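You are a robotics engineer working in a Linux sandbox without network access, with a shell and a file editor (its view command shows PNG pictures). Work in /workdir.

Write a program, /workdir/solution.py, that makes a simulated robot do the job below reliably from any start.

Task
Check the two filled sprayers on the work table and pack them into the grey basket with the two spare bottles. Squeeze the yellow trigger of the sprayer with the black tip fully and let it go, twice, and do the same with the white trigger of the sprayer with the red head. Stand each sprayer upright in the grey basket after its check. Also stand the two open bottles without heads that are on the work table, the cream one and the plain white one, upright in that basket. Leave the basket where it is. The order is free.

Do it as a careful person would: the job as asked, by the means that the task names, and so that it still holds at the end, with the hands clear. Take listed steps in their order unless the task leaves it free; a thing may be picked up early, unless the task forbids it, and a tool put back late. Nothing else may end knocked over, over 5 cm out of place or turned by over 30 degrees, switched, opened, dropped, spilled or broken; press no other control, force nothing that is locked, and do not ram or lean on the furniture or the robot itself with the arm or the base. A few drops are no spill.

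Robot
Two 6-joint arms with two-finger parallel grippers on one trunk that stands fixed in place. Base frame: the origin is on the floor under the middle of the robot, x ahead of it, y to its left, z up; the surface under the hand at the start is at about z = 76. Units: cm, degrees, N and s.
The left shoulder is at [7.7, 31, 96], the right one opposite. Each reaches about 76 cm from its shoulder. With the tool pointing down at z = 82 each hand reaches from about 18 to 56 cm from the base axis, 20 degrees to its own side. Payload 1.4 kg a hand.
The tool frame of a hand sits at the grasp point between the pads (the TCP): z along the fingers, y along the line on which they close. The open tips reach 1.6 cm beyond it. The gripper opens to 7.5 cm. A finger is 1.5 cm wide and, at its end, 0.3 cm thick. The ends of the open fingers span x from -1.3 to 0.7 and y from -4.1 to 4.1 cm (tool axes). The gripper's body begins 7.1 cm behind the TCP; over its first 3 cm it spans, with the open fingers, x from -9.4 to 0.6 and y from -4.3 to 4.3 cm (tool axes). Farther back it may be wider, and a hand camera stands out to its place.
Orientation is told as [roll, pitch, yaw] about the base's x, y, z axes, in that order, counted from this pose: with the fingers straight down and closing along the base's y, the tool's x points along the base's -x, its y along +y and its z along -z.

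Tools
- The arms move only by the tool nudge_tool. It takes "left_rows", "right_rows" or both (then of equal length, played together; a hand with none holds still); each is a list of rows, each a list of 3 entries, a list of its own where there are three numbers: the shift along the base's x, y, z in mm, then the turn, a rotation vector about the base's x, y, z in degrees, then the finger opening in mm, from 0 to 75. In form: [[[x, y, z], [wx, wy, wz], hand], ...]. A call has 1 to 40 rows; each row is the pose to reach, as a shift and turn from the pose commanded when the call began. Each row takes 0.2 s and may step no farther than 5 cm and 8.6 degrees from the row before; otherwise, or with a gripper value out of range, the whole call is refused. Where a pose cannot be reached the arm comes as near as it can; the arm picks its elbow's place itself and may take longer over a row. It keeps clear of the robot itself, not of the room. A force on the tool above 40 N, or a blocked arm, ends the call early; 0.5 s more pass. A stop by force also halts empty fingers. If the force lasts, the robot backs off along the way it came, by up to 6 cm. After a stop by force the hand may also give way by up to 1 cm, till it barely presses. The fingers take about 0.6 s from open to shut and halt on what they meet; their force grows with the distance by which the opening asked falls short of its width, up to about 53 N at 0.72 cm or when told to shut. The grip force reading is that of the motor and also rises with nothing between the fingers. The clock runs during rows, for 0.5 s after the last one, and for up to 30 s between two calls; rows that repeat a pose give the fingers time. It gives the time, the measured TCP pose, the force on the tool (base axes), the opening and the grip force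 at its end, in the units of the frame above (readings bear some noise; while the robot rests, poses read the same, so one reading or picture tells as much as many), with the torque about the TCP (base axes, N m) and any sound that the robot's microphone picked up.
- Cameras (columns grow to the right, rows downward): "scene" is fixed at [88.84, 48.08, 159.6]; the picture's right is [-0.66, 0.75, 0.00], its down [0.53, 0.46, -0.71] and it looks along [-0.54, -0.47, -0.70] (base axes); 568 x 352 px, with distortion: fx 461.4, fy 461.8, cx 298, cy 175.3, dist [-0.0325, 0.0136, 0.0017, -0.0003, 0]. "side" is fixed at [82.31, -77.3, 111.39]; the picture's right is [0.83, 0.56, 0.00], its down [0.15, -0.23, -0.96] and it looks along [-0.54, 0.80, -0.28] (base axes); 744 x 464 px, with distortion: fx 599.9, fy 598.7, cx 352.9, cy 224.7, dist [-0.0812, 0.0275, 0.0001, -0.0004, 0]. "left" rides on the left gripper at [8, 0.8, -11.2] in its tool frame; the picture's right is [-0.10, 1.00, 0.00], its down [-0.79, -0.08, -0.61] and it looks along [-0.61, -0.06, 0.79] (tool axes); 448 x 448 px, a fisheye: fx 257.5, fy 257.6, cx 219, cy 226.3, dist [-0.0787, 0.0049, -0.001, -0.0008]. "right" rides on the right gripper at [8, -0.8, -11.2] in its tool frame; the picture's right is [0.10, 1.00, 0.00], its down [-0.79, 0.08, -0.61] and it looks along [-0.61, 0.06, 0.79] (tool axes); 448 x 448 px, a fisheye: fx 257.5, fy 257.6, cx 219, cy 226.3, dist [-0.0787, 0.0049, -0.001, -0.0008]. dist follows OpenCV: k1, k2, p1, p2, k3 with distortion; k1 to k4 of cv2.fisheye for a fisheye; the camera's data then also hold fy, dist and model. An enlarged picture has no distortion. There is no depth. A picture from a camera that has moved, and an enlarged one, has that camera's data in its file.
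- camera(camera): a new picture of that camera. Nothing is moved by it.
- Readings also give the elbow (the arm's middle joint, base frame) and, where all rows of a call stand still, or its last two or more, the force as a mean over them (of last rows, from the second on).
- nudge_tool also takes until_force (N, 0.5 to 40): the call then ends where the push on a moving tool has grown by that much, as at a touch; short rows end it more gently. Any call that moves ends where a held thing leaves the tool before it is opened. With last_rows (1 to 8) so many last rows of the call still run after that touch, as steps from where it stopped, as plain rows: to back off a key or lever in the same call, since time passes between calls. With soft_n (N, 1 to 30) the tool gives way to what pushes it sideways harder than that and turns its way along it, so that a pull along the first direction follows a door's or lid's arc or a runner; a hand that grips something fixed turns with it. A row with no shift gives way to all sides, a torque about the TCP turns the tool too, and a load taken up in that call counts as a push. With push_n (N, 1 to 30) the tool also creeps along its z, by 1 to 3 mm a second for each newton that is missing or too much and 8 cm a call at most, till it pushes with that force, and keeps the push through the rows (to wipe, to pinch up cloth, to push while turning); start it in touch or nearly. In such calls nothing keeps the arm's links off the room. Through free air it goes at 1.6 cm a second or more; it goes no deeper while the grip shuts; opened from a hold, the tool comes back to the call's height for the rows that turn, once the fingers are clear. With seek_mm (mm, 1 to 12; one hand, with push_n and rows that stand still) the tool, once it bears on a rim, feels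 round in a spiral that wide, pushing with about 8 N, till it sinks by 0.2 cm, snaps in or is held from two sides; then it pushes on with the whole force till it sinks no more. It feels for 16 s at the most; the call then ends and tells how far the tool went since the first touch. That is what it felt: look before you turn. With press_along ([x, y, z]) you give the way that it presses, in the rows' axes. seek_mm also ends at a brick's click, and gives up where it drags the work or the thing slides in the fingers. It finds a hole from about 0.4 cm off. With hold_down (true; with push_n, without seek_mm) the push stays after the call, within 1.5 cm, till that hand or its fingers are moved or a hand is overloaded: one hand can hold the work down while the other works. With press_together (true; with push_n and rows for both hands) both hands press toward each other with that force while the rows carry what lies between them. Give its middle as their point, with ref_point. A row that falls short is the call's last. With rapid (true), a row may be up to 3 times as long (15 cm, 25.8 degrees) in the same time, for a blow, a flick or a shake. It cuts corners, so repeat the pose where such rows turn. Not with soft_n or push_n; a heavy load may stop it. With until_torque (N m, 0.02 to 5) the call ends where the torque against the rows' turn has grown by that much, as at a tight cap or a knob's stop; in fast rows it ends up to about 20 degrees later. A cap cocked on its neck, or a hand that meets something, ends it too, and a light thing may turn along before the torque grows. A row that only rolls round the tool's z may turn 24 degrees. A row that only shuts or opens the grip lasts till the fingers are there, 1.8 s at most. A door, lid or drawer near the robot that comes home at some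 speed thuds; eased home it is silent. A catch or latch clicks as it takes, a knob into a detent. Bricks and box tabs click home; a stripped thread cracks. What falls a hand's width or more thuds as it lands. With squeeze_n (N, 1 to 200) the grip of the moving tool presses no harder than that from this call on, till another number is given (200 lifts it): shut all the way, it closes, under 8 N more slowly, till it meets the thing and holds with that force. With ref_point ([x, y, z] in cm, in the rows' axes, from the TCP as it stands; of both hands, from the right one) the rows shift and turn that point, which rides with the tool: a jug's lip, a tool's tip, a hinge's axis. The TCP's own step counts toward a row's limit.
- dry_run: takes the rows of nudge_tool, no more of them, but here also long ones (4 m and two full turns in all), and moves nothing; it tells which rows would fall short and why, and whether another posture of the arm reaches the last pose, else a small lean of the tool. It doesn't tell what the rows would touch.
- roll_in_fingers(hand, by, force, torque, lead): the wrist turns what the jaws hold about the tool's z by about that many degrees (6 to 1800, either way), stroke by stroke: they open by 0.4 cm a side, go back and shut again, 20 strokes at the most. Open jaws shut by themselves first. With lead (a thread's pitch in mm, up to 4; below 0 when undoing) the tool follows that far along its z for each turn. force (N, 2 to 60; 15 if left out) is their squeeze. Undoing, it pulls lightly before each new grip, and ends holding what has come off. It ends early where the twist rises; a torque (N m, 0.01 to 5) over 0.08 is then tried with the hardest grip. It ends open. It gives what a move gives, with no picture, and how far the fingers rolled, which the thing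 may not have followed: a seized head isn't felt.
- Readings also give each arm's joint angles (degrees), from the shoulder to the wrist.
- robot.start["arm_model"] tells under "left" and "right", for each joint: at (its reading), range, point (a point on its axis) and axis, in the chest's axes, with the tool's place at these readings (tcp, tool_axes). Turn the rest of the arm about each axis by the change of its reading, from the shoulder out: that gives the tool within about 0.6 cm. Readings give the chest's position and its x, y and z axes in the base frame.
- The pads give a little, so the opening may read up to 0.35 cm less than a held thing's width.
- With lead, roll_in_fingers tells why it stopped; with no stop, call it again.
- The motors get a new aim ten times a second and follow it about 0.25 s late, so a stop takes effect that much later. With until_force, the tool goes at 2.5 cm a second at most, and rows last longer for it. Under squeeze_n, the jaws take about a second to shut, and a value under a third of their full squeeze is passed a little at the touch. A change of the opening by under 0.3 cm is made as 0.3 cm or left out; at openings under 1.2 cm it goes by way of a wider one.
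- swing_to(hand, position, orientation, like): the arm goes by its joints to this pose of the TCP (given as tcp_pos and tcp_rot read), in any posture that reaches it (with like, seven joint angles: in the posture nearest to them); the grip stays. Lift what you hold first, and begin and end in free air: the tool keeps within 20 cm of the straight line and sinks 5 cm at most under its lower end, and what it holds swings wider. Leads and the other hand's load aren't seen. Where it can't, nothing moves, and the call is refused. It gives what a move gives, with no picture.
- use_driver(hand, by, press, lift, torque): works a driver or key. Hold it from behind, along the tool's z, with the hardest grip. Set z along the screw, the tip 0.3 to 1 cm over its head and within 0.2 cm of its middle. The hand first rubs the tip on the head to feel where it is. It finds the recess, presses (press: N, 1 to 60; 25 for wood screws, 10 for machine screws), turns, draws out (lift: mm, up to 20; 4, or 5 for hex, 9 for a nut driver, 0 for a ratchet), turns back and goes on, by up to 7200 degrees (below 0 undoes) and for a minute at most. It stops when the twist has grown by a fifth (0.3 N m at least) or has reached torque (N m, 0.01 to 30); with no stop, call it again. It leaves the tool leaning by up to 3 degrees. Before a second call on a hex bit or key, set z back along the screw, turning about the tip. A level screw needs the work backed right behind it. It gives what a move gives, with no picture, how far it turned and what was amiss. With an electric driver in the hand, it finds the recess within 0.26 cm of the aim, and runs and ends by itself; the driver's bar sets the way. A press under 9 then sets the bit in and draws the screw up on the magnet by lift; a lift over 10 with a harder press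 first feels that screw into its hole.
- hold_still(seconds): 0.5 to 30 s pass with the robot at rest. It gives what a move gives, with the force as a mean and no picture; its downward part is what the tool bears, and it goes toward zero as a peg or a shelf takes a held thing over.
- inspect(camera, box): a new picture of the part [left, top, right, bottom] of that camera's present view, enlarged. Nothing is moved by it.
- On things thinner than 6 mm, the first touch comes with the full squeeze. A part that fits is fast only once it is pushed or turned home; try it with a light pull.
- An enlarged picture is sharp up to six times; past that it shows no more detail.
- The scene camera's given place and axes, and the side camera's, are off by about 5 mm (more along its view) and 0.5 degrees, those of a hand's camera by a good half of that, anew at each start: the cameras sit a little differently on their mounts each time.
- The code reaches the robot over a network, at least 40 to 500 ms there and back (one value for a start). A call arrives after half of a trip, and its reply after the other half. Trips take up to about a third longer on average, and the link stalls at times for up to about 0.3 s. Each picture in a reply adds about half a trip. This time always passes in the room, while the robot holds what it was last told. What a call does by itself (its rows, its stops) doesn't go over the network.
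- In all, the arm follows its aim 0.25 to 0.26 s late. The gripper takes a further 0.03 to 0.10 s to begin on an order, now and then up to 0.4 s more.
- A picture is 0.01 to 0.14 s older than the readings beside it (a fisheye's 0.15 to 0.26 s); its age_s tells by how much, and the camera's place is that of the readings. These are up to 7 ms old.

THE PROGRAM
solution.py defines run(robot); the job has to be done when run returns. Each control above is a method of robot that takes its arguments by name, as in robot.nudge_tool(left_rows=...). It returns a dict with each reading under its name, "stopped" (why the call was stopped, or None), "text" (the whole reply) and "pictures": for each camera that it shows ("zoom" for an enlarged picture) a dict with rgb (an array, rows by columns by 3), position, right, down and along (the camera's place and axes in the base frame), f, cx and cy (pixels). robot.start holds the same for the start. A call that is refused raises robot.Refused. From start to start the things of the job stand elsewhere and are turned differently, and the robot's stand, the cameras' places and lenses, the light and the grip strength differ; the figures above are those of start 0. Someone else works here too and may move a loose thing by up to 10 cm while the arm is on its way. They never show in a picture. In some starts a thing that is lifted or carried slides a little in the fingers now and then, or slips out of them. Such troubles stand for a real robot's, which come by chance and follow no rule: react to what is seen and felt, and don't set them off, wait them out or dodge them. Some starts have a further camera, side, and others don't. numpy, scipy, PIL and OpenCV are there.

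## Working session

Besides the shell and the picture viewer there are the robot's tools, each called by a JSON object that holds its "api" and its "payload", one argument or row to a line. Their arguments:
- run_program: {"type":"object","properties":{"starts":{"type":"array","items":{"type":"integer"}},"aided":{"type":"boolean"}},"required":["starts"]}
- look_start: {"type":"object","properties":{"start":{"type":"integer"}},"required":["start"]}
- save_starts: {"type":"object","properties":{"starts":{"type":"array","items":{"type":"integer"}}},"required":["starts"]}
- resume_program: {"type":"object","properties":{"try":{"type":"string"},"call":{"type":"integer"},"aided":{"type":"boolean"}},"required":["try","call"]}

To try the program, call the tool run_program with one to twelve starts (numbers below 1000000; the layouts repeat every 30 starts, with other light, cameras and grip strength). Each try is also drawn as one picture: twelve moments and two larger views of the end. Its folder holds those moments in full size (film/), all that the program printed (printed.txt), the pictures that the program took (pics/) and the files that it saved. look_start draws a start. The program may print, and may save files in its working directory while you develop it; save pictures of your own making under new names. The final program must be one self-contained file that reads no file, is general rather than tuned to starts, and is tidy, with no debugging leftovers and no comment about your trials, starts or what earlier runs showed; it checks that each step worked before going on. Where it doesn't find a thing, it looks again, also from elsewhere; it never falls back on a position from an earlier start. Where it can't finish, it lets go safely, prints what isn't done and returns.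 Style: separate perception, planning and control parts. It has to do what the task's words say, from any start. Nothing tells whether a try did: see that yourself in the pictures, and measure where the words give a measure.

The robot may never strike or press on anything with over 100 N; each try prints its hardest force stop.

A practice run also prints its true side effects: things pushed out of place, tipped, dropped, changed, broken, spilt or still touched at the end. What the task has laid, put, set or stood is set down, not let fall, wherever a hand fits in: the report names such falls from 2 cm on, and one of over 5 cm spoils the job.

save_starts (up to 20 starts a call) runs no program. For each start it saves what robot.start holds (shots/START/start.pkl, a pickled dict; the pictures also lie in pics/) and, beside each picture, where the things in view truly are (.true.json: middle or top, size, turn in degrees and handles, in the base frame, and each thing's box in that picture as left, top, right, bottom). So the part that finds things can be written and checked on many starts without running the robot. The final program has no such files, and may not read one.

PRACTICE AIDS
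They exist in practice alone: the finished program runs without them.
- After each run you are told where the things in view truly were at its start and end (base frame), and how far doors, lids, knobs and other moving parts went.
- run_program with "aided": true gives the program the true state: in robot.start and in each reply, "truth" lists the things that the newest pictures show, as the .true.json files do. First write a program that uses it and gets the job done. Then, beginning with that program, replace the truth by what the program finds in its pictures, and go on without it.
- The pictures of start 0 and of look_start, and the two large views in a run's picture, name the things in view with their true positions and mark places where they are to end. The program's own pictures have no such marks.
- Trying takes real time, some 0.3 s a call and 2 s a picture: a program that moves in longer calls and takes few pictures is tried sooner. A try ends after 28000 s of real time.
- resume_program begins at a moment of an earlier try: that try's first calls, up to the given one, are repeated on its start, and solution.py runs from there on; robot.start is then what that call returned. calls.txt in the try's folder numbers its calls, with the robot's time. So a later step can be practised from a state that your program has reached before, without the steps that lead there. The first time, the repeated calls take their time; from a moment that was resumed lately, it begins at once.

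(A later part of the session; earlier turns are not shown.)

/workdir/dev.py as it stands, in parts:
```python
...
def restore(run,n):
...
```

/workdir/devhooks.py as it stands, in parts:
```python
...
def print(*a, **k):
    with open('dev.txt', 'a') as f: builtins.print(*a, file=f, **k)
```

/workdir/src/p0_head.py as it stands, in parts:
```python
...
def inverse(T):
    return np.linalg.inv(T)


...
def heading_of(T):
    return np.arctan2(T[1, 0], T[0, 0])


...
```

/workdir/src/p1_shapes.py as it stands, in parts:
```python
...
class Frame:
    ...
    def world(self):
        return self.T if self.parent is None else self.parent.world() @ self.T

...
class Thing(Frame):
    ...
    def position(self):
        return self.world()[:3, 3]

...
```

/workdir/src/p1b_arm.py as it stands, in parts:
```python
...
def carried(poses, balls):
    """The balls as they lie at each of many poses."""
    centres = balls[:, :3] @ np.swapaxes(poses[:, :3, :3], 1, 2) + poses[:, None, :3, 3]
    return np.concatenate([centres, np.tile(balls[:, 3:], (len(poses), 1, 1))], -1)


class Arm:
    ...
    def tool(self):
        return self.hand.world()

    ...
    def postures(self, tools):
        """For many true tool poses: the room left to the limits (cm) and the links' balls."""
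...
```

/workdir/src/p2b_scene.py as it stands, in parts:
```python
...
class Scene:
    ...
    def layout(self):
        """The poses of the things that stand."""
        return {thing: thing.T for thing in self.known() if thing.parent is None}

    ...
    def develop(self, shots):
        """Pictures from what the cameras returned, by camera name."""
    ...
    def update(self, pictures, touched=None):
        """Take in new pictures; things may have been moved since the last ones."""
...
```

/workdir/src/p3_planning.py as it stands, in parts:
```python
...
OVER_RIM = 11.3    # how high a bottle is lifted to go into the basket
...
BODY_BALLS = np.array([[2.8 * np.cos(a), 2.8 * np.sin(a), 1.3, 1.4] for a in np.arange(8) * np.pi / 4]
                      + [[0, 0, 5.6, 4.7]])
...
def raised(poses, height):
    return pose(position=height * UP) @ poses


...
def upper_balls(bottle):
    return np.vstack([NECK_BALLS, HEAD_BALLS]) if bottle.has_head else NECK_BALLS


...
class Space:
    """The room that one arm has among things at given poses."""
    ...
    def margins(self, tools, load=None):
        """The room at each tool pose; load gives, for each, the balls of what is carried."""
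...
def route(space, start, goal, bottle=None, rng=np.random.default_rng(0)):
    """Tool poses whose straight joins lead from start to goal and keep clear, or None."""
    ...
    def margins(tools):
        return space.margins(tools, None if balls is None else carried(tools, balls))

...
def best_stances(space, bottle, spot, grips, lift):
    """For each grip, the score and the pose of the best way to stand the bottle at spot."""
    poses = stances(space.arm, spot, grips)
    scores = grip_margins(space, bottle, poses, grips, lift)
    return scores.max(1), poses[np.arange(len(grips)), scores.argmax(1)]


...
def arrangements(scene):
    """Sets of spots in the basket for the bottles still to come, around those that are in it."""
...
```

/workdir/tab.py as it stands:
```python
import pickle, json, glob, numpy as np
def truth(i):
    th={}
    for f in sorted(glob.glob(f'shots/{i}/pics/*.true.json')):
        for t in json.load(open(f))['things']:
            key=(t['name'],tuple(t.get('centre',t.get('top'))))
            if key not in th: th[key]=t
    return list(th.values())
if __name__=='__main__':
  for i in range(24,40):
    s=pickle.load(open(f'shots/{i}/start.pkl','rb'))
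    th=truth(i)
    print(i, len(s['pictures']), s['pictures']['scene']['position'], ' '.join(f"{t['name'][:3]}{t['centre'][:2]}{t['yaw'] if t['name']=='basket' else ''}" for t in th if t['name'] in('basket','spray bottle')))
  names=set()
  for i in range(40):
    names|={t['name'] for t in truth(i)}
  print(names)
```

```bash
cd /workdir && cat src/p2_perception.py
```

```text
# ---------------------------------------------------------------------------
# Perception: outlines of the known shapes are searched for and fitted to edges
# ---------------------------------------------------------------------------

WORK_AREA = (np.array([22.0, -54.0]), np.array([82.0, 54.0]))


def spread(shift, angle):
    """How far a frame may be off: a shift and an angle in degrees, each alike on all axes."""
    return np.r_[np.full(3, shift), np.full(3, np.radians(angle))]


def table_spread(shift, angle):
    return np.array([shift, shift, 0, 0, 0, np.radians(angle)])


def sigmoid(x):
    return 0.5 + 0.5 * np.tanh(x / 2)


def camera_pose(data):
    axes = np.column_stack([data["right"], data["down"], data["along"]])
    return pose(Rotation.from_matrix(axes).as_matrix(), data["position"])


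class Camera(Frame):
    """A lens at a pose; hand is the frame that it rides on, if any."""

    def __init__(self, data, hand=None):
        super().__init__(camera_pose(data))
        self.hand = hand
        self.attach(hand)
        self.nominal = self.T.copy()
        self.focal = np.array([data["f"], data.get("fy", data["f"])])
        self.centre = np.array([data["cx"], data["cy"]])
        self.fisheye = data.get("model") == "fisheye"
        self.dist = np.r_[data.get("dist", []), np.zeros(5)][:5]
        self.wood = None
        self.aimed = False

    def to_pixels(self, local):
        x, y, z = np.moveaxis(local, -1, 0)
        k = self.dist
        if self.fisheye:
            r = np.hypot(x, y)
            angle = np.minimum(np.arctan2(r, z), 1.4)
            a2 = angle * angle
            gain = angle * (1 + a2 * (k[0] + a2 * (k[1] + a2 * (k[2] + a2 * k[3])))) / (r + 1e-9)
            u, v = x * gain, y * gain
        else:
            depth = np.maximum(z, 0.6 * np.hypot(x, y) + 1e-9)
            x, y = x / depth, y / depth
            r2 = x * x + y * y
            gain = 1 + r2 * (k[0] + r2 * (k[1] + r2 * k[4]))
            u = x * gain + 2 * k[2] * x * y + k[3] * (r2 + 2 * x * x)
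            v = y * gain + k[2] * (r2 + 2 * y * y) + 2 * k[3] * x * y
        return np.stack([u, v], -1) * self.focal + self.centre

    def project(self, points):
        return self.to_pixels(transform(inverse(self.world()), points))

    def position(self):
        return self.world()[:3, 3]


class Picture:
    """One picture, as colour features and as maps of how much each pixel looks like each tone."""

    def __init__(self, camera, rgb):
        self.camera = camera
        self.rgb = rgb  # DEV
        self.size = np.array(rgb.shape[1::-1])
        smooth = np.log(cv2.GaussianBlur(rgb.astype(np.float32), (0, 0), 0.8) + 8)
        r, g, b = np.moveaxis(smooth, -1, 0)
        light = (r + g + b) / 3
        self.features = np.dstack([0.5 * light, r - b, 1.2 * (r - g)])
        rows, columns = np.indices(rgb.shape[:2])
        self.blind = np.zeros(rgb.shape[:2], bool)
        if camera.fisheye:
            radius = np.hypot(columns - camera.centre[0], rows - camera.centre[1])
            self.blind = radius > 0.88 * camera.focal[0]
        self.blind[:3] = self.blind[-3:] = self.blind[:, :3] = self.blind[:, -3:] = True
        if camera.wood is None:
            camera.wood = self._table_colour(r - g, g - b)
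        redness, yellowness = r - g - camera.wood[0], g - b - camera.wood[1]
        red = sigmoid((redness - 0.42) / 0.08)
        yellow = sigmoid((yellowness - 3 * redness - 0.55) / 0.12) * sigmoid((yellowness + 0.1) / 0.1)
        plain = sigmoid((-0.36 - redness - yellowness) / 0.07) * (1 - red)
        dark = sigmoid((np.percentile(light, 80) - 1.25 - light) / 0.12)
        self.tones = np.stack([plain * (1 - dark), plain, red, yellow, dark * (1 - red)])
        self.sketches = {}

    def _table_colour(self, redness, yellowness):
        grid = np.mgrid[36:80:0.5, -36:50:0.5, TABLE_Z:TABLE_Z + 1].reshape(3, -1).T
        at = self.index(self.camera.project(grid))
        colours = np.c_[redness[at], yellowness[at]][~self.blind[at]]
        warmth = colours.sum(1)
        return np.median(colours[warmth > 0.7 * np.percentile(warmth, 90)], axis=0)

    def index(self, pixels):
        at = np.clip(pixels + 0.5, 0, self.size - 1).astype(np.intp)
        return at[..., 1], at[..., 0]

    def sketch(self, owner, pieces=(), balls=()):
        """Note how far away owner is at each pixel that it covers."""
        eye = self.camera.position()
        shapes = []
        for piece in pieces:
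            outline = cv2.convexHull(np.round(self.camera.project(piece)).astype(np.int32))
            shapes.append((np.linalg.norm(piece.mean(0) - eye), outline, piece.mean(0)))
        for *centre, radius in balls:
            distance = np.linalg.norm(centre - eye)
            size = int(self.camera.focal[0] * (radius + 0.7) / max(distance, radius + 1))
            u, v = np.round(self.camera.project(centre)).astype(int)
            circle = cv2.ellipse2Poly((int(u), int(v)), (size, size), 0, 0, 360, 30)
            shapes.append((distance - radius, circle, centre))
        depth = np.full(self.blind.shape, np.inf, np.float32)
        ahead = self.camera.world()[:3, 2]
        for distance, outline, centre in sorted(shapes, key=lambda shape: -shape[0]):
            if unit(centre - eye) @ ahead > 0.3:
                cv2.fillConvexPoly(depth, outline, float(distance))
        self.sketches[owner] = cv2.erode(depth, np.ones((5, 5)))

    def free_depth(self, thing):
        """Up to what distance the view of thing is free, at each pixel."""
        depth = np.where(self.blind, 0, np.inf).astype(np.float32)
        for owner, other in self.sketches.items():
            if owner is not thing:
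                depth = np.minimum(depth, other)
        return depth


class Outline:
    """Points along the outline of a shape as seen from one camera, with outward normals."""

    def __init__(self, parts, T, camera, spacing):
        eye = camera.position()
        clouds = [transform(T, part.points) for part in parts]
        ahead = unit(np.vstack(clouds).mean(0) - eye)
        across = unit(np.cross(ahead, [0.3, 0.2, 1.0]))
        axes = np.array([across, np.cross(ahead, across), ahead])

        def flatten(points):
            local = (points - eye) @ axes.T
            return local[:, :2] / np.maximum(local[:, 2:], 0.5)

        loops = [cloud[cv2.convexHull(np.float32(1000 * flatten(cloud)), returnPoints=False)[:, 0]]
                 for cloud in clouds]
        points, tangents, owner = [], [], []
        for k, loop in enumerate(loops):
            sides = np.roll(loop, -1, 0) - loop
            seen_length = np.linalg.norm(np.cross(sides, unit(loop - eye)), axis=1) + 1e-9
            along = np.r_[0, np.cumsum(seen_length)]
            marks = np.arange(spacing / 2, along[-1], spacing)
            i = np.searchsorted(along, marks) - 1
            points.append(loop[i] + sides[i] * ((marks - along[i]) / seen_length[i])[:, None])
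            tangents.append(sides[i])
            owner.append(np.full(len(i), k))
        points, tangents, owner = np.vstack(points), np.vstack(tangents), np.concatenate(owner)
        layers = np.array([part.layer for part in parts])[owner]
        flat, keep = flatten(points), np.ones(len(points), bool)
        for k, loop in enumerate(loops):
            corners = flatten(loop)
            sides = np.roll(corners, -1, 0) - corners
            outward = unit(np.c_[sides[:, 1], -sides[:, 0]])
            beyond = (flat @ outward.T - (corners * outward).sum(1)).max(1)
            keep &= (beyond > 1 / camera.focal[0]) | (owner == k) | (layers > parts[k].layer)
        self.points = points[keep]
        self.normals = unit(np.cross(tangents[keep], self.points - eye))
        self.tones = np.array([part.tone for part in parts])[owner[keep]]
        self.weights = np.array([part.weight for part in parts])[owner[keep]]


def evidence(picture, outline, free, placements, slack):
    """Compare the picture with the outline at many placements (maps into camera axes).

    Returns, for each, the support found and the share of the outline that is in view.
    """
    camera = picture.camera
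    distance = np.linalg.norm(outline.points - camera.position(), axis=1)
    step = outline.normals * np.maximum(slack, 1.6 * distance / camera.focal[0])[:, None]
    turns, shifts = np.swapaxes(placements[:, :3, :3], 1, 2), placements[:, None, :3, 3]
    local = (outline.points - step) @ turns + shifts
    inner = picture.index(camera.to_pixels(local))
    outer = picture.index(camera.to_pixels((outline.points + step) @ turns + shifts))
    reach = np.linalg.norm(local, axis=-1) - 2.0
    seen = ((free[inner] > reach) & (free[outer] > reach)) * outline.weights
    like_inner = picture.tones[(outline.tones,) + inner]
    like_outer = picture.tones[(outline.tones,) + outer]
    contrast = np.linalg.norm(picture.features[inner] - picture.features[outer], axis=-1)
    stands_out = np.maximum(1 - like_outer, 0.7 * np.clip((contrast - 0.03) / 0.1, 0, 1))
    support = like_inner * stands_out - 0.6 * (1 - like_inner)
    total = max(outline.weights.sum(), 1e-6)
    return (support * seen).sum(-1) / total, seen.sum(-1) / total


def match(pictures, thing, parts=None, T=None, slack=0.25):
    """How well thing fits at its pose (at most 1), and how many whole outlines that rests on."""
    support = seen = 0.0
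    for picture in pictures:
        camera = picture.camera
        outline = Outline(parts or thing.parts, thing.world() if T is None else T, camera, 0.5)
        found = evidence(picture, outline, picture.free_depth(thing),
                         inverse(camera.world())[None], slack)
        support, seen = support + found[0][0], seen + found[1][0]
    return support / max(seen, 0.05), seen


def scan(pictures, thing, parts, poses, slack, spacing):
    """The support that all pictures give to each of many poses that differ by a shift."""
    total = np.zeros(len(poses))
    keys = np.c_[np.floor(poses[:, :2, 3] / 8), np.round(poses[:, :2, :3].reshape(-1, 6), 3)]
    _, tile_of = np.unique(keys + 0.0, axis=0, return_inverse=True)
    for picture in pictures:
        free, to_camera = picture.free_depth(thing), inverse(picture.camera.world())
        for tile in range(tile_of.max() + 1):
            members = np.flatnonzero(tile_of.ravel() == tile)
            middle = pose(poses[members[0], :3, :3], poses[members, :3, 3].mean(0))
            outline = Outline(parts, middle, picture.camera, spacing)
            placements = to_camera @ poses[members] @ inverse(middle)
            total[members] += evidence(picture, outline, free, placements, slack)[0]
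    return total


def table_poses(low, high, step, headings=(0.0,)):
    xs, ys = (np.arange(low[k], high[k] + step / 2, step) for k in (0, 1))
    spots = np.stack(np.meshgrid(xs, ys), -1).reshape(-1, 2)
    poses = np.repeat([on_table(0, 0, heading) for heading in headings], len(spots), axis=0)
    poses[:, :2, 3] = np.tile(spots, (len(headings), 1))
    return poses


def poses_near(T, reach, step, turns=(0.0,)):
    return table_poses(T[:2, 3] - reach, T[:2, 3] + reach, step, heading_of(T) + np.radians(turns))


def peaks(poses, scores, count, apart):
    best = []
    for i in np.argsort(-scores):
        if all(np.linalg.norm(poses[i, :3, 3] - T[:3, 3]) > apart for T in best):
            best.append(poses[i])
            if len(best) == count:
                break
    return best


def search_basket(pictures, basket):
    rim = basket.parts[1:2]
    poses = table_poses(WORK_AREA[0] + [6, 30], WORK_AREA[1] - [8, 30], 1.5,
                        np.radians(np.arange(0, 180, 7.5)))
    poses = np.concatenate([poses_near(T, 1.5, 0.5, np.arange(-6, 7, 2)) for T in
                            peaks(poses, scan(pictures, basket, rim, poses, 0.9, 2.5), 3, 3.0)])
    return poses[scan(pictures, basket, basket.parts, poses, 0.35, 1.2).argmax()]


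def search_bottle(pictures, bottle, others, low, high):
    """The best upright pose between the corners low and high that is clear of the others."""
    round_parts = bottle.parts[:3]
    poses = table_poses(low, high, 1.0)
    for other in others:
        if isinstance(other, Bottle):
            poses = poses[np.linalg.norm(poses[:, :3, 3] - other.position(), axis=1) > 8.0]
        else:
            poses = poses[other.distance(poses[:, :3, 3] + 6.5 * UP) > 3.0]
    if not len(poses):
        return None
    candidates = []
    for T in peaks(poses, scan(pictures, bottle, round_parts, poses, 0.6, 1.2), 5, 4.0):
        near = poses_near(T, 1.0, 0.25)
        T = near[scan(pictures, bottle, round_parts, near, 0.25, 0.7).argmax()]
        if bottle.has_head:
            near = poses_near(T, 0.3, 0.3, np.arange(0, 360, 10))
            heads = scan(pictures, bottle, bottle.parts[2:], near, 0.3, 0.5)
            T = near[heads.argmax()]
        fit, seen = match(pictures, bottle, T=T)
        candidates.append((fit * seen + (heads.max() if bottle.has_head else 0), T))
    return max(candidates, key=lambda candidate: candidate[0])[1]


def find_edges(picture, points, normals, tones, reach):
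    """Along each normal, the offset in pixels to the likeliest edge, its weight, and
    how the offset depends on the point's position."""
    camera = picture.camera
    pixels = camera.project(points)
    slopes = np.stack([(camera.project(points + 0.01 * axis) - pixels) / 0.01
                       for axis in np.eye(3)], -1)
    tangents = np.cross(normals, points - camera.position())
    along = unit(np.einsum("nij,nj->ni", slopes, tangents))
    outward = np.c_[along[:, 1], -along[:, 0]]
    outward *= np.sign(np.einsum("ni,nij,nj->n", outward, slopes, normals))[:, None]
    steps = np.arange(-reach - 2, reach + 3)
    line = pixels[:, None] + outward[:, None] * steps[None, :, None]
    profile = sum(cv2.remap(picture.features, np.float32(line + side * along[:, None]), None,
                            cv2.INTER_LINEAR) for side in (-1.2, 0, 1.2)) / 3
    strength = np.linalg.norm(profile[:, 2:] - profile[:, :-2], axis=-1)
    before, here, after = strength[:, :-2], strength[:, 1:-1], strength[:, 2:]
    like = picture.tones[(tones[:, None],) + picture.index(line)]
    plausible = 0.15 + like[:, :-4] * (1.3 - 0.6 * like[:, 4:])
    score = (np.minimum(here, 0.2 + 0.1 * here) * (here >= before) * (here >= after) * plausible
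             * np.exp(-0.5 * (steps[2:-2] / (0.7 * reach)) ** 2))
    best = (np.arange(len(points)), score.argmax(1))
    bend = np.minimum(before[best] - 2 * here[best] + after[best], -1e-6)
    offsets = steps[2:-2][best[1]] + np.clip(0.5 * (before[best] - after[best]) / bend, -0.5, 0.5)
    weights = (np.clip((here[best] - 0.015) / 0.08, 0, 1) * np.minimum(plausible[best], 1)
               * (score[best] > 0))
    return offsets, weights, np.einsum("ni,nij->nj", outward, slopes)


def adjust(measure, spreads, reaches, expected=None):
    """Move the frames in spreads until the measured edge offsets vanish, as far as is likely.

    measure(reach) yields (thing, camera, points, offsets, weights, slopes).
    expected gives the likeliest pose of frames that have already been moved from it.
    """
    frames = list(spreads)
    sigma = np.concatenate([spreads[frame] for frame in frames])
    moved = np.concatenate([frame.step_from((expected or {}).get(frame, frame.T))
                            for frame in frames]) / np.maximum(sigma, 1e-6)
    for reach in reaches:
        rows, offsets, weights = [], [], []
        for thing, camera, points, offset, weight, slopes in measure(reach):
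            block = np.zeros((len(points), len(sigma)))
            for k, frame in enumerate(frames):
                sign = (frame in thing.chain()) - (frame in camera.chain())
                if sign:
                    T = frame.world()
                    lever = np.cross(points - transform(T, frame.pivot), slopes)
                    block[:, 6 * k:6 * k + 6] = sign * np.c_[slopes @ T[:3, :3], lever @ T[:3, :3]]
            rows.append(block * sigma)
            offsets.append(offset)
            weights.append(weight)
        if not rows:
            return
        J, offsets, weights = np.vstack(rows), np.concatenate(offsets), np.concatenate(weights)
        step = np.zeros(len(sigma))
        for scale in np.array([1.0, 0.6, 0.4, 0.3, 0.3]) * reach:
            weighted = J.T * (weights / (1 + ((offsets - J @ step) / scale) ** 2))
            step = np.linalg.solve(weighted @ J + np.eye(len(sigma)), weighted @ offsets - moved)
        moved += step
        for frame, change in zip(frames, (step * sigma).reshape(-1, 6)):
            frame.T = frame.T @ nudges(change[None], frame.pivot)[0]


def fit_outlines(pictures, things, spreads, reaches, expected=None):
    """Fit the outlines of things to all pictures at once."""
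    free = {(picture, thing): picture.free_depth(thing) for picture in pictures for thing in things}

    def measure(reach):
        for (picture, thing), depth in free.items():
            camera = picture.camera
            distance = np.linalg.norm(thing.position() + 10 * UP - camera.position())
            outline = Outline(thing.parts, thing.world(), camera,
                              max(0.25, 4 * distance / camera.focal[0]))
            at = picture.index(camera.project(outline.points))
            seen = depth[at] > np.linalg.norm(outline.points - camera.position(), axis=1) - 2.0
            if seen.sum() > 5:
                points = outline.points[seen]
                offsets, weights, slopes = find_edges(picture, points, outline.normals[seen],
                                                      outline.tones[seen], reach)
                yield thing, camera, points, offsets, weights * outline.weights[seen] / 3, slopes

    adjust(measure, spreads, reaches, expected)


def fit_camera_mount(picture, width):
    """Correct where a hand's camera sits on its hand, from the outline of the open fingers."""
    camera = picture.camera
    side = np.repeat(np.arange(9), [4, 6, 6, 3, 1, 6, 5, 4, 4])
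    share = np.concatenate([(np.arange(n) + 0.5) / n for n in np.bincount(side)])[:, None]

    def measure(reach):
        for sign in (1, -1):
            corners = transform(camera.hand.world(),
                                (FINGER_OUTLINE + [0, width / 2, 0]) * [1, sign, 1])
            tangents = corners[side + 1] - corners[side]
            points = corners[side] + tangents * share
            normals = sign * unit(np.cross(tangents, points - camera.position()))
            offsets, weights, slopes = find_edges(picture, points, normals,
                                                  np.full(len(side), DARK), reach)
            yield camera.hand, camera, points, offsets, 2 * weights, slopes

    adjust(measure, {camera: spread(0.3, 0.25)}, (14, 10, 7, 5, 3, 2, 2))


def aim_hand(picture, things, limit):
    """Turn the hand's frame about its camera, by up to limit degrees, to bring things into line."""
    camera = picture.camera
    pans = np.radians(np.arange(-limit, limit + 0.1, 1.0))
    rolls = np.radians(np.arange(-limit, limit + 0.1, limit / 3))
    turns = np.tile(np.eye(4), (len(pans) ** 2 * len(rolls), 1, 1))
    turns[:, :3, :3] = turn(list(itertools.product(pans, pans, rolls)))
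    placements = turns @ inverse(camera.world())
    total = sum(evidence(picture, Outline(thing.parts[:3], thing.world(), camera, 1.5),
                         picture.free_depth(thing), placements, 0.8)[0]
                * (2 if isinstance(thing, Basket) else 1) for thing in things)
    camera.hand.T = camera.hand.T @ camera.T @ inverse(turns[total.argmax()]) @ inverse(camera.T)




def shake(frame, sigma, pictures, things, rng=np.random.default_rng(0)):
    """Try many poses of frame, up to a few sigma off, and go on from the one that fits best."""
    steps, centre = rng.normal(size=(900, 6)), np.zeros(6)
    start = frame.world()
    views = [(picture, thing, picture.free_depth(thing),
              Outline(thing.parts, thing.world(), picture.camera, 0.12 * thing.radius))
             for picture in pictures for thing in things
             if (frame in thing.chain()) != (frame in picture.camera.chain())]
    views = [view for view in views
             if evidence(view[0], view[3], view[2], inverse(view[0].camera.world())[None], 0.3)[1] > 0.15]
    for size in (1.2, 0.7, 0.4, 0.2):
        tries = np.vstack([centre, centre + size * steps])
        moves = start @ nudges(tries * sigma, frame.pivot) @ inverse(start)
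        scores = -0.008 * (tries ** 2).sum(1)
        for picture, thing, free, outline in views:
            placements = inverse(picture.camera.world()) @ (moves if frame in thing.chain() else inverse(moves))
            distance = np.linalg.norm(thing.position() + 10 * UP - picture.camera.position())
            scores += evidence(picture, outline, free, placements, 0.4 * size)[0] * min(1, 25 / distance)
        centre = tries[np.argsort(-scores)[:5]].mean(0)
    frame.T = frame.T @ nudges(centre[None] * sigma, frame.pivot)[0]
```

```bash
cd /workdir && cat src/p2b_scene.py devhooks.py dev.py t3.py; ls runs; ls runs/011_start1
```

```text
def quality(pictures, thing):
    """How well the pictures bear out a thing's pose, head and all, and how much of it they see."""
    fit, seen = match(pictures, thing, slack=0.35)
    if thing.has_head:
        head_fit, head_seen = match(pictures, thing, thing.parts[2:], slack=0.3)
        if head_seen > 0.3:
            fit = min(fit, head_fit + 0.1)
    return fit, seen


def trigger_angle(picture, sprayer):
    angles = np.arange(-4, TRIGGER_TRAVEL + 5, 2)
    fits = [match([picture], sprayer, trigger_parts(sprayer.trim, angle), slack=0.15) for angle in angles]
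    return angles[np.argmax([fit * seen for fit, seen in fits])]


class Scene:
    """What is known about the things, the hands and the cameras."""

    def __init__(self, start):
        self.basket = Basket()
        self.sprayers = [Sprayer("sprayer with the red head", RED, GREY, RED),
                         Sprayer("sprayer with the black tip", GREY, YELLOW, DARK)]
        self.bottles = self.sprayers + [Bottle("first open bottle"), Bottle("second open bottle")]
        self.things = [self.basket] + self.bottles
        self.arms = {name: Arm(name) for name in HANDS}
        self.note(start)
        self.cameras = {name: Camera(data, self.arms[name].hand if name in HANDS else None)
                        for name, data in start["pictures"].items()}
        for name, arm in self.arms.items():
            fit_camera_mount(Picture(self.cameras[name], start["pictures"][name]["rgb"]), arm.width)
            self.cameras[name].wood = None

    def note(self, reply):
        for name, arm in self.arms.items():
            axes = Rotation.from_euler("xyz", reply[name + "_tcp_rot"], degrees=True).as_matrix()
            arm.reading.T = pose(axes @ TOOL_DOWN, reply[name + "_tcp_pos"])
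            arm.width = reply[name + "_grip_width"]

    def known(self):
        return [thing for thing in self.things if thing.found]

    def layout(self):
        """The poses of the things that stand."""
        return {thing: thing.T for thing in self.known() if thing.parent is None}

    def other(self, arm):
        return next(other for other in self.arms.values() if other is not arm)

    def packed(self):
        return [bottle for bottle in self.bottles if self.basket.found and bottle in self.layout()
                and self.basket.holds(bottle.position())]

    def develop(self, shots):
        """Pictures from what the cameras returned, by camera name."""
        for name, arm in self.arms.items():
            if name in shots:
                arm.reading.T = camera_pose(shots[name]) @ inverse(self.cameras[name].nominal)
        pictures = [Picture(self.cameras[name], data["rgb"]) for name, data in shots.items()]
        self.sketch(pictures)
        return pictures

    def sketch(self, pictures):
        for picture in pictures:
            picture.sketches = {}
            for arm in self.arms.values():
                if picture.camera.hand is arm.hand:
                    picture.sketch(arm, [transform(arm.tool(), piece)
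                                         for piece in gripper_pieces(arm.width)])
                else:
                    picture.sketch(arm, balls=arm.balls())
            for thing in self.known():
                picture.sketch(thing, [transform(thing.world(), piece) for piece in thing.pieces()])

    def detect(self, pictures, thing, area=WORK_AREA, least=0.4):
        """Search an area for thing, and adopt the best pose if it fits at least that well."""
        if thing is self.basket:
            T = search_basket(pictures, thing)
        else:
            others = [other for other in self.layout() if other is not thing]
            T = search_bottle(pictures, thing, others, *area)
        if T is None:
            return False
        before, thing.T = thing.T, T
        fit_outlines(pictures, [thing], {thing: table_spread(0.5, 5)}, (4, 3))
        fit, seen = quality(pictures, thing)
        print("   detect", thing.name, np.round(thing.position(), 1), round(fit, 2), round(seen, 2))  # DEV
        if fit < least or seen < 0.35:
            thing.T = before
            return False
        thing.found = True
        self.sketch(pictures)
        return True

    def review(self, pictures):
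        """Search anew for standing things that don't look as expected. True if one was moved."""
        moved = False
        for thing, T in self.layout().items():
            fit, seen = quality(pictures, thing)
            print(f" {fit:.2f}/{seen:.1f}", end="")  # DEV
            if seen > 0.3 and fit < 0.55:
                area = (T[:2, 3] - 13, T[:2, 3] + 13)
                if self.detect(pictures, thing, area, max(0.4, fit + 0.1)):
                    moved = True
                elif fit < 0.1 and seen > 0.8:
                    thing.found = False
        print()  # DEV
        return moved

    def survey(self, pictures):
        """Find what is missing, and bring all cameras into line with each other."""
        fixed = [picture for picture in pictures if picture.camera.hand is None]
        for views in (fixed, pictures):
            for thing in self.things:
                if not thing.found:
                    self.detect(views, thing)
            for picture in pictures:
                camera = picture.camera
                if camera.hand is not None and not camera.aimed and self.known():
                    aim_hand(picture, self.known(), 9)
                    camera.aimed = True
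            self.align(pictures, (12, 8, 5, 3))
            self.review(pictures)
        self.align(pictures, (5, 3, 2, 2))

    def align(self, pictures, reaches):
        spreads = {thing: table_spread(1.0, 8) for thing in self.known()}
        for picture in pictures:
            camera = picture.camera
            spreads[camera.hand or camera] = spread(0.8, 3) if camera.hand else spread(0.3, 0.3)
        self.sketch(pictures)
        fit_outlines(pictures, self.known(), spreads, reaches)
        self.sketch(pictures)

    def refine(self, pictures, touched):
        """Fit the hands, what they hold and the standing things to new pictures."""
        loose = {}
        for arm in self.arms.values():
            if arm.load is not None:
                loose[arm.load] = np.r_[0.5, 0.15, 0.7, np.radians([2, 7, 3])]
            if any(picture.camera.hand is arm.hand for picture in pictures):
                loose[arm.hand] = spread(0.45, 0.8)
        expected = {frame: frame.T for frame in loose}
        for frame, sigma in loose.items():
            shake(frame, sigma, pictures, self.known())
            self.sketch(pictures)
        standing = {thing: table_spread(0.7 if thing is touched else 0.15, 3 if thing.has_head else 0.5)
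                    for thing in self.layout()}
        fit_outlines(pictures, self.known(), {**standing, **loose}, (9, 6, 4, 3, 3), expected)
        self.sketch(pictures)

    def update(self, pictures, touched=None):
        """Take in new pictures; things may have been moved since the last ones."""
        self.review([picture for picture in pictures if picture.camera.hand is None])
        hands = {arm.hand: arm.hand.T for arm in self.arms.values()}
        self.refine(pictures, touched)
        if self.review(pictures):
            for hand, T in hands.items():
                hand.T = T
            self.refine(pictures, touched)


import pickle, time
DEV = dict(n=0, log=[])
def dev_state(sc):
    return dict(things=[(t.T.copy(), next((n for n, a in sc.arms.items() if t.parent is a.hand), None), t.found, getattr(t, 'packed', 0), t.pivot.copy(), getattr(t, 'angle', 0)) for t in sc.things],
                arms={n: (a.reading.T.copy(), a.hand.T.copy(), a.width) for n, a in sc.arms.items()},
                cams={n: (c.T.copy(), c.wood, c.aimed) for n, c in sc.cameras.items()})
def dev_log(driver, shots, focus=None):
    if not DEV['n']:
        pickle.dump(dict(driver.robot.start), open('start.pkl', 'wb'))
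    pickle.dump(dict(state=dev_state(driver.scene), shots=shots, truth=driver.truth, focus=getattr(driver, 'focus', None)), open(f"look{DEV['n'] + 1:03d}.pkl", 'wb'))
def dev_draw(driver, pictures):
    sc = driver.scene
    DEV['n'] += 1
    ims = []
    for p in pictures:
        k = 1.5 if p.camera.fisheye else 672 / p.rgb.shape[0]
        im = cv2.resize(np.ascontiguousarray(p.rgb[..., ::-1]), None, fx=k, fy=k, interpolation=cv2.INTER_CUBIC)
        for t in sc.known():
            o = Outline(t.parts, t.world(), p.camera, 0.5)
            if len(o.points):
                for u in p.camera.project(o.points):
                    cv2.circle(im, tuple(np.round((u + .5) * k - .5).astype(int).tolist()), 1, (0, 255, 0), -1)
        ims.append(im[:672])
    cv2.imwrite(f"look{DEV['n']:03d}.jpg", np.hstack(ims))
    out = []
    for t in driver.truth or []:
        if t['name'].endswith('trigger'): out.append(f"{t['name'][:3]}-trig {t['now']}")
    for th in sc.known():
        c = [t for t in driver.truth or [] if t['name'] == ('basket' if th is sc.basket else 'spray bottle')]
        if not c: continue
        mid = transform(th.world(), (0, 0, 5.3 if th is sc.basket else 7.7))
        b = min(c, key=lambda t: np.linalg.norm(mid - t['centre']))
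        e = mid - b['centre']
        if np.linalg.norm(e) < 7: out.append(f"{th.name[-8:]}{np.round(e, 1).tolist()}" + (f" tilt {tilt_of(th.world()):.0f}/{b['tilt']}" if b['tilt'] or th.parent else ''))
    print(f"  look{DEV['n']:03d}", ' '.join(out))
import builtins
def print(*a, **k):
    with open('dev.txt', 'a') as f: builtins.print(*a, file=f, **k)
import pickle,sys,time,glob
for f in sorted(glob.glob('/workdir/src/p*.py'),key=lambda f:f.replace('_','0')): exec(compile(open(f).read(),f,'exec'))
np.set_printoptions(precision=2,suppress=True,linewidth=170)
def draw(pic_rgb,camera,scene,k=2):
    im=cv2.resize(pic_rgb[...,::-1],None,fx=k,fy=k,interpolation=cv2.INTER_CUBIC)
    for t in scene.known():
        o=Outline(t.parts,t.world(),camera,0.5)
        for u in camera.project(o.points):
            cv2.circle(im,tuple(np.round((u+.5)*k-.5).astype(int).tolist()),1,(0,255,0),-1)
    return im
def true_poses(truth):
    B=[t for t in truth if t['name']=='spray bottle' and t['centre'][2]>70]; K=[t for t in truth if t['name']=='basket']
    return B,K
def errors(scene,truth):
    B,K=true_poses(truth); out=[]
    for t in scene.things:
        if not t.found: out.append('MISSING'); continue
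        p=t.position(); c=K if t is scene.basket else B
        if not c: out.append('?'); continue
        b=min(c,key=lambda b:np.hypot(*(p[:2]-b['centre'][:2])))
        e=p[:2]-b['centre'][:2]; a=np.degrees(heading_of(t.world()))-b['yaw']
        out.append(f'{e[0]:.1f},{e[1]:.1f}'+(f',{(a+90)%180-90:.0f}°' if t is scene.basket else f',{a%360-180:.0f}°' if t.has_head else ''))
    return ' | '.join(out)
def restore(run,n):
    s=pickle.load(open(f'{run}/start.pkl','rb')); L=pickle.load(open(f'{run}/look{n:03d}.pkl','rb')); st=L['state']
    sc=Scene(s)
    for k,(r,h,w) in st['arms'].items(): a=sc.arms[k]; a.reading.T,a.hand.T,a.width=r,h,w
    for k,(T,w,aimed) in st['cams'].items(): c=sc.cameras[k]; c.T,c.wood,c.aimed=T,w,aimed
    for t,(T,par,found,packed,pivot,angle) in zip(sc.things,st['things']):
        t.T,t.found,t.packed,t.pivot=T,found,packed,pivot
        if par: t.parent=sc.arms[par].hand; sc.arms[par].load=t
        if angle: t.show_trigger(angle)
    return sc,L
def sheet(ims,cols,path,size=None):
    if size: ims=[cv2.resize(i,size,interpolation=cv2.INTER_AREA) for i in ims]
    ims=list(ims)+[ims[0]*0]*(-len(ims)%cols)
    cv2.imwrite(path,np.vstack([np.hstack(ims[i:i+cols]) for i in range(0,len(ims),cols)]))
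from dev import *
from tab import truth
def ideal(i):
    s=pickle.load(open(f'shots/{i}/start.pkl','rb')); sc=Scene(s); B,K=true_poses(truth(i))
    sc.basket.T=on_table(*K[0]['centre'][:2],np.radians(K[0]['yaw']))
    R=sorted([b for b in B if b['centre'][1]<0],key=lambda b:b['centre'][0]); L=sorted([b for b in B if b['centre'][1]>0],key=lambda b:b['centre'][0])
    for t,b in zip(sc.bottles,[R[0],L[0],R[1],L[1]]): t.T=on_table(*b['centre'][:2],np.radians(b['yaw']+180))
    for t in sc.things: t.found=True
    for a in sc.arms.values(): a.reading.T=rest_pose(a)
    return sc
def pit(g): return round(np.degrees(np.arccos(-g[2,2])))
def show(t):
    tool=t.target@t.grip
    return f"{t.arm.name[0]}{'S' if t.bottle.has_head else 'b'}{'' if not t.bottle.has_head else 't' if t.grip[0,2]>0 else 'n'} p{pit(t.grip)} {t.score:.1f}{'*' if t.start is None else ''}"
if __name__=='__main__':
  for i in range(int(sys.argv[1]),int(sys.argv[2])):
    sc=ideal(i); t0=time.time(); out=[]
    for s in sc.sprayers:
        score,arm,g=plan_squeeze(sc,s); out.append(f'{s.T[:2,3].round()} {score:.1f} p{pit(g)}')
        if score<1.0:
            t=plan_turn(sc,s,lambda space,P:squeeze_options(space,P).max(1)); out.append('turn '+show(t)+f' {np.degrees(wrap(heading_of(t.target)-heading_of(s.T))):.0f} +{t.target[0,3]-s.T[0,3]:.0f}'); s.T=t.target
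    plan=plan_packing(sc,sc.bottles)
    print(i,' '.join(out),'|',' , '.join(map(show,plan)),f'{time.time()-t0:.0f}s',flush=True)
003_start3
004_start33
005_start13
005_start6
006_start6
007_start1
008_start1
009_start1
009_start12
009_start27
009_start8
010_start1
011_start1
calls.txt
dev.txt
film
film.png
look001.jpg
look001.pkl
look002.jpg
look002.pkl
look003.jpg
look003.pkl
look004.jpg
look004.pkl
look005.jpg
look005.pkl
look006.jpg
look006.pkl
look007.jpg
look007.pkl
look008.jpg
look008.pkl
look009.jpg
look009.pkl
look010.jpg
look010.pkl
look011.jpg
look011.pkl
look012.jpg
look012.pkl
look013.jpg
look013.pkl
look014.jpg
look014.pkl
look015.jpg
look015.pkl
look016.jpg
look016.pkl
look017.jpg
look017.pkl
pics
printed.txt
solution.py
start.pkl
```

```bash
cd /workdir && cut -c1-200 runs/011_start1/dev.txt | grep -v "^ [-0-9]" | tail -40; tail -12 runs/011_start1/calls.txt | cut -c1-200; cat > t6.py <<'E'
from dev import *
sc,L=restore('runs/011_start1',17)
pics=sc.develop(L['shots']); sc.update(pics)
arm=sc.arms['left']; b=arm.load
print(b.world(), arm.tool())
sp=Space(sc,arm,sc.layout())
balls = carried(b.T[None], np.vstack([BODY_BALLS, upper_balls(b)]))[0]
for h in (0,1,2,4,8,11,14):
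    t=raised(arm.tool(),h)[None]; print(h, sp.margins(t,carried(t,balls)), arm.postures(t)[0])
for t in sc.things: print(t.name,t.position(),np.degrees(heading_of(t.world())))
print(sc.arms['right'].tool())
for spot in np.vstack(arrangements(sc)):
    s,t=best_stances(sp,b,spot,inverse(b.T)[None],OVER_RIM); print(spot,s,np.degrees(heading_of(t[0])))
    g=raised(t[0],OVER_RIM)@inverse(b.T)
    print('  goal margin',sp.margins(g[None],carried(g[None],balls)), route(sp,arm.tool(),g,b) is not None)
E
python3 t6.py
```

```text
  look002 bla-trig -0.0 red-trig -0.0 y basket[0.0, -0.2, 0.0] red head[0.1, -0.1, 0.0] lack tip[-0.1, -0.4, 0.0] n bottle[-0.2, -0.3, 0.0] n bottle[0.0, -0.1, 0.0]
   settle 5.74 0.58r 0.18
  look003 bla-trig -0.0 red-trig -0.0 red head[0.1, -0.1, 0.0] lack tip[-0.1, -0.4, 0.0] n bottle[-0.2, -0.3, 0.0] n bottle[0.0, -0.1, 0.0]
   gripped 3.38 16.1
  look004 bla-trig -0.0 red-trig -0.0 red head[0.1, -0.1, 0.0] lack tip[-0.1, -0.4, 0.0] n bottle[-0.0, -0.3, -0.1] tilt 2/1 n bottle[0.0, -0.1, 0.0]
   load 3.38 [-0.11  0.03 12.91] 134 z 76.7 q [0.85 1.  ]
  look005 bla-trig -0.0 red-trig -0.0 y basket[0.0, -0.2, 0.0] red head[0.1, -0.1, 0.0] lack tip[-0.1, -0.4, 0.0] n bottle[0.1, -0.4, 0.0] tilt 1/1 n bottle[0.0, -0.1, -0.0]
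   load 3.38 [-0.03  0.02 12.9 ] 135 z 87.92 q [0.71 1.  ]
PLACE [ 8.9 -4.7  0.3]
   settle 0.93 0.17
   settle 0.48 0.07
  look006 bla-trig -0.0 red-trig -0.0 y basket[0.0, -0.2, 0.0] red head[0.1, -0.1, 0.0] lack tip[-0.1, -0.4, 0.0] n bottle[0.0, -0.4, -0.2] tilt 1/1 n bottle[0.0, -0.1, -0.0]
   load 3.38 [1.000e-02 1.000e-02 1.292e+01] 134 z 76.23 q [0.68 1.  ]
  look007 bla-trig -0.0 red-trig -0.0 y basket[0.0, -0.2, 0.0] red head[0.1, -0.1, 0.0] lack tip[-0.0, -0.4, 0.0] n bottle[-0.0, -0.2, 0.0] n bottle[0.0, -0.1, -0.0]
CHECK sprayer with the red head right 1.7
  look008 bla-trig -0.0 red-trig -0.0 y basket[0.0, -0.2, 0.0] red head[0.1, -0.1, 0.0] lack tip[-0.0, -0.4, 0.0] n bottle[-0.0, -0.2, 0.0] n bottle[0.0, -0.1, -0.0]
   settle 2.35r 0.31 0.43 0.12
  look009 bla-trig -0.0 red-trig -0.0 y basket[0.0, -0.2, 0.0] red head[0.1, -0.1, 0.0] lack tip[-0.0, -0.4, 0.0] n bottle[-0.0, -0.2, -0.0] n bottle[0.0, -0.2, -0.0]
   settle 1.83 0.29r 0.44 0.31 0.11
  look010 bla-trig -0.0 red-trig -0.0 y basket[-0.0, -0.1, 0.0] red head[0.1, -0.1, -0.0] lack tip[-0.0, -0.4, 0.0] n bottle[-0.0, -0.2, -0.0] n bottle[0.0, -0.2, -0.0]
   settle 0.16r 0.48 0.06
   !! ['heard: click']
  look011 bla-trig -0.0 red-trig 20.0 y basket[0.0, -0.0, 0.0] red head[0.1, -0.3, -0.1] lack tip[-0.0, -0.4, 0.0] n bottle[-0.0, -0.2, -0.0] n bottle[0.0, -0.2, -0.0]
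   squeezed 4.75 20.0
  look012 bla-trig -0.0 red-trig -0.0 y basket[0.0, -0.0, -0.0] red head[-0.0, -0.6, -0.0] lack tip[-0.0, -0.4, 0.0] n bottle[-0.0, -0.2, -0.0] n bottle[0.0, -0.2, -0.0]
   released 7.49 0.0
   settle 0.17r 0.10
   !! ['heard: click']
  look013 bla-trig -0.0 red-trig 20.0 y basket[0.0, -0.1, -0.0] red head[0.1, -0.4, -0.1] tilt 0/1 lack tip[-0.0, -0.4, 0.0] n bottle[-0.0, -0.1, -0.0] n bottle[0.0, -0.2, -0.0]
   squeezed 4.75 20.0
  look014 bla-trig -0.0 red-trig -0.0 y basket[0.0, -0.0, -0.0] red head[0.2, -0.4, -0.0] lack tip[-0.0, -0.4, 0.0] n bottle[-0.1, -0.1, -0.0] n bottle[0.0, -0.3, -0.0]
   released 7.49 0.0
   settle 0.35 0.16r 0.19
PICK sprayer with the red head left 1.6 pitch 130 [ 0.8  0.  18.4]
  look015 bla-trig -0.0 red-trig -0.0 y basket[0.0, -0.2, -0.0] red head[0.1, -0.1, -0.0] lack tip[-0.0, -0.4, 0.0] n bottle[-0.0, -0.2, -0.0] n bottle[0.0, -0.1, -0.0]
   settle 5.35r 0.35 0.45 0.93 0.06
  look016 bla-trig -0.0 red-trig -0.0 y basket[0.0, -0.2, -0.0] red head[0.1, -0.2, -0.0] lack tip[-0.0, -0.4, 0.0] n bottle[-0.0, -0.2, -0.0] n bottle[0.1, -0.1, -0.0]
   gripped 1.86 43.5
  look017 bla-trig -0.0 red-trig -0.0 y basket[0.0, -0.2, -0.0] red head[0.1, -0.3, -0.1] tilt 4/4 lack tip[-0.0, -0.4, 0.0] n bottle[-0.0, -0.2, -0.0] n bottle[0.1, -0.1, -0.0]
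   load 1.86 [ 0.55  0.04 18.07] 130 z 76.33 q [0.75 0.69]
59 139.7 s nudge_tool
60 141.3 s nudge_tool
61 141.6 s camera
62 142.0 s camera
63 145.4 s nudge_tool
64 146.8 s nudge_tool
65 148.2 s nudge_tool
66 149.8 s nudge_tool
67 150.0 s camera
68 153.4 s nudge_tool
69 155.7 s nudge_tool
70 156.0 s camera
 0.00/0.0 0.00/0.0 0.00/0.0 0.00/0.0
 0.00/0.0 0.00/0.0 0.00/0.0 0.68/0.4
[[ -0.06   1.     0.03  36.2 ]
 [ -1.    -0.06  -0.06 -20.  ]
 [ -0.06  -0.03   1.    76.33]
 [  0.     0.     0.     1.  ]] [[  0.01   1.    -0.08  36.71]
 [  0.69  -0.07  -0.72 -21.63]
 [ -0.73  -0.05  -0.68  94.32]
 [  0.     0.     0.     1.  ]]
0 [1.94] [1.94]
1 [1.55] [1.55]
2 [1.14] [1.14]
4 [0.27] [0.27]
8 [-1.66] [-1.66]
11 [-3.25] [-3.25]
14 [-4.95] [-4.95]
grey basket [42.04  0.29 76.  ] 11.720494962077659
sprayer with the red head [ 36.2  -20.    76.33] -93.52370378568624
sprayer with the black tip [36.97 31.56 76.  ] 89.82854096919749
first open bottle [51.85 -2.68 76.3 ] -32.665803160007734
second open bottle [ 52.08 -21.12  76.  ] 4.383922845044673
[[ -0.84  -0.14   0.53  26.77]
 [ -0.12   0.99   0.06 -29.12]
 [ -0.53  -0.01  -0.85 110.31]
 [  0.     0.     0.     1.  ]]
[32.38  3.09 76.3 ] [2.] -45.05365705558767
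  goal margin [3.76] False
[40.06 -4.92 76.3 ] [1.91] -45.186840583362674
  goal margin [4.05] True
[44.03  5.5  76.3 ] [1.94] -32.26381338753493
  goal margin [4.01] False
```

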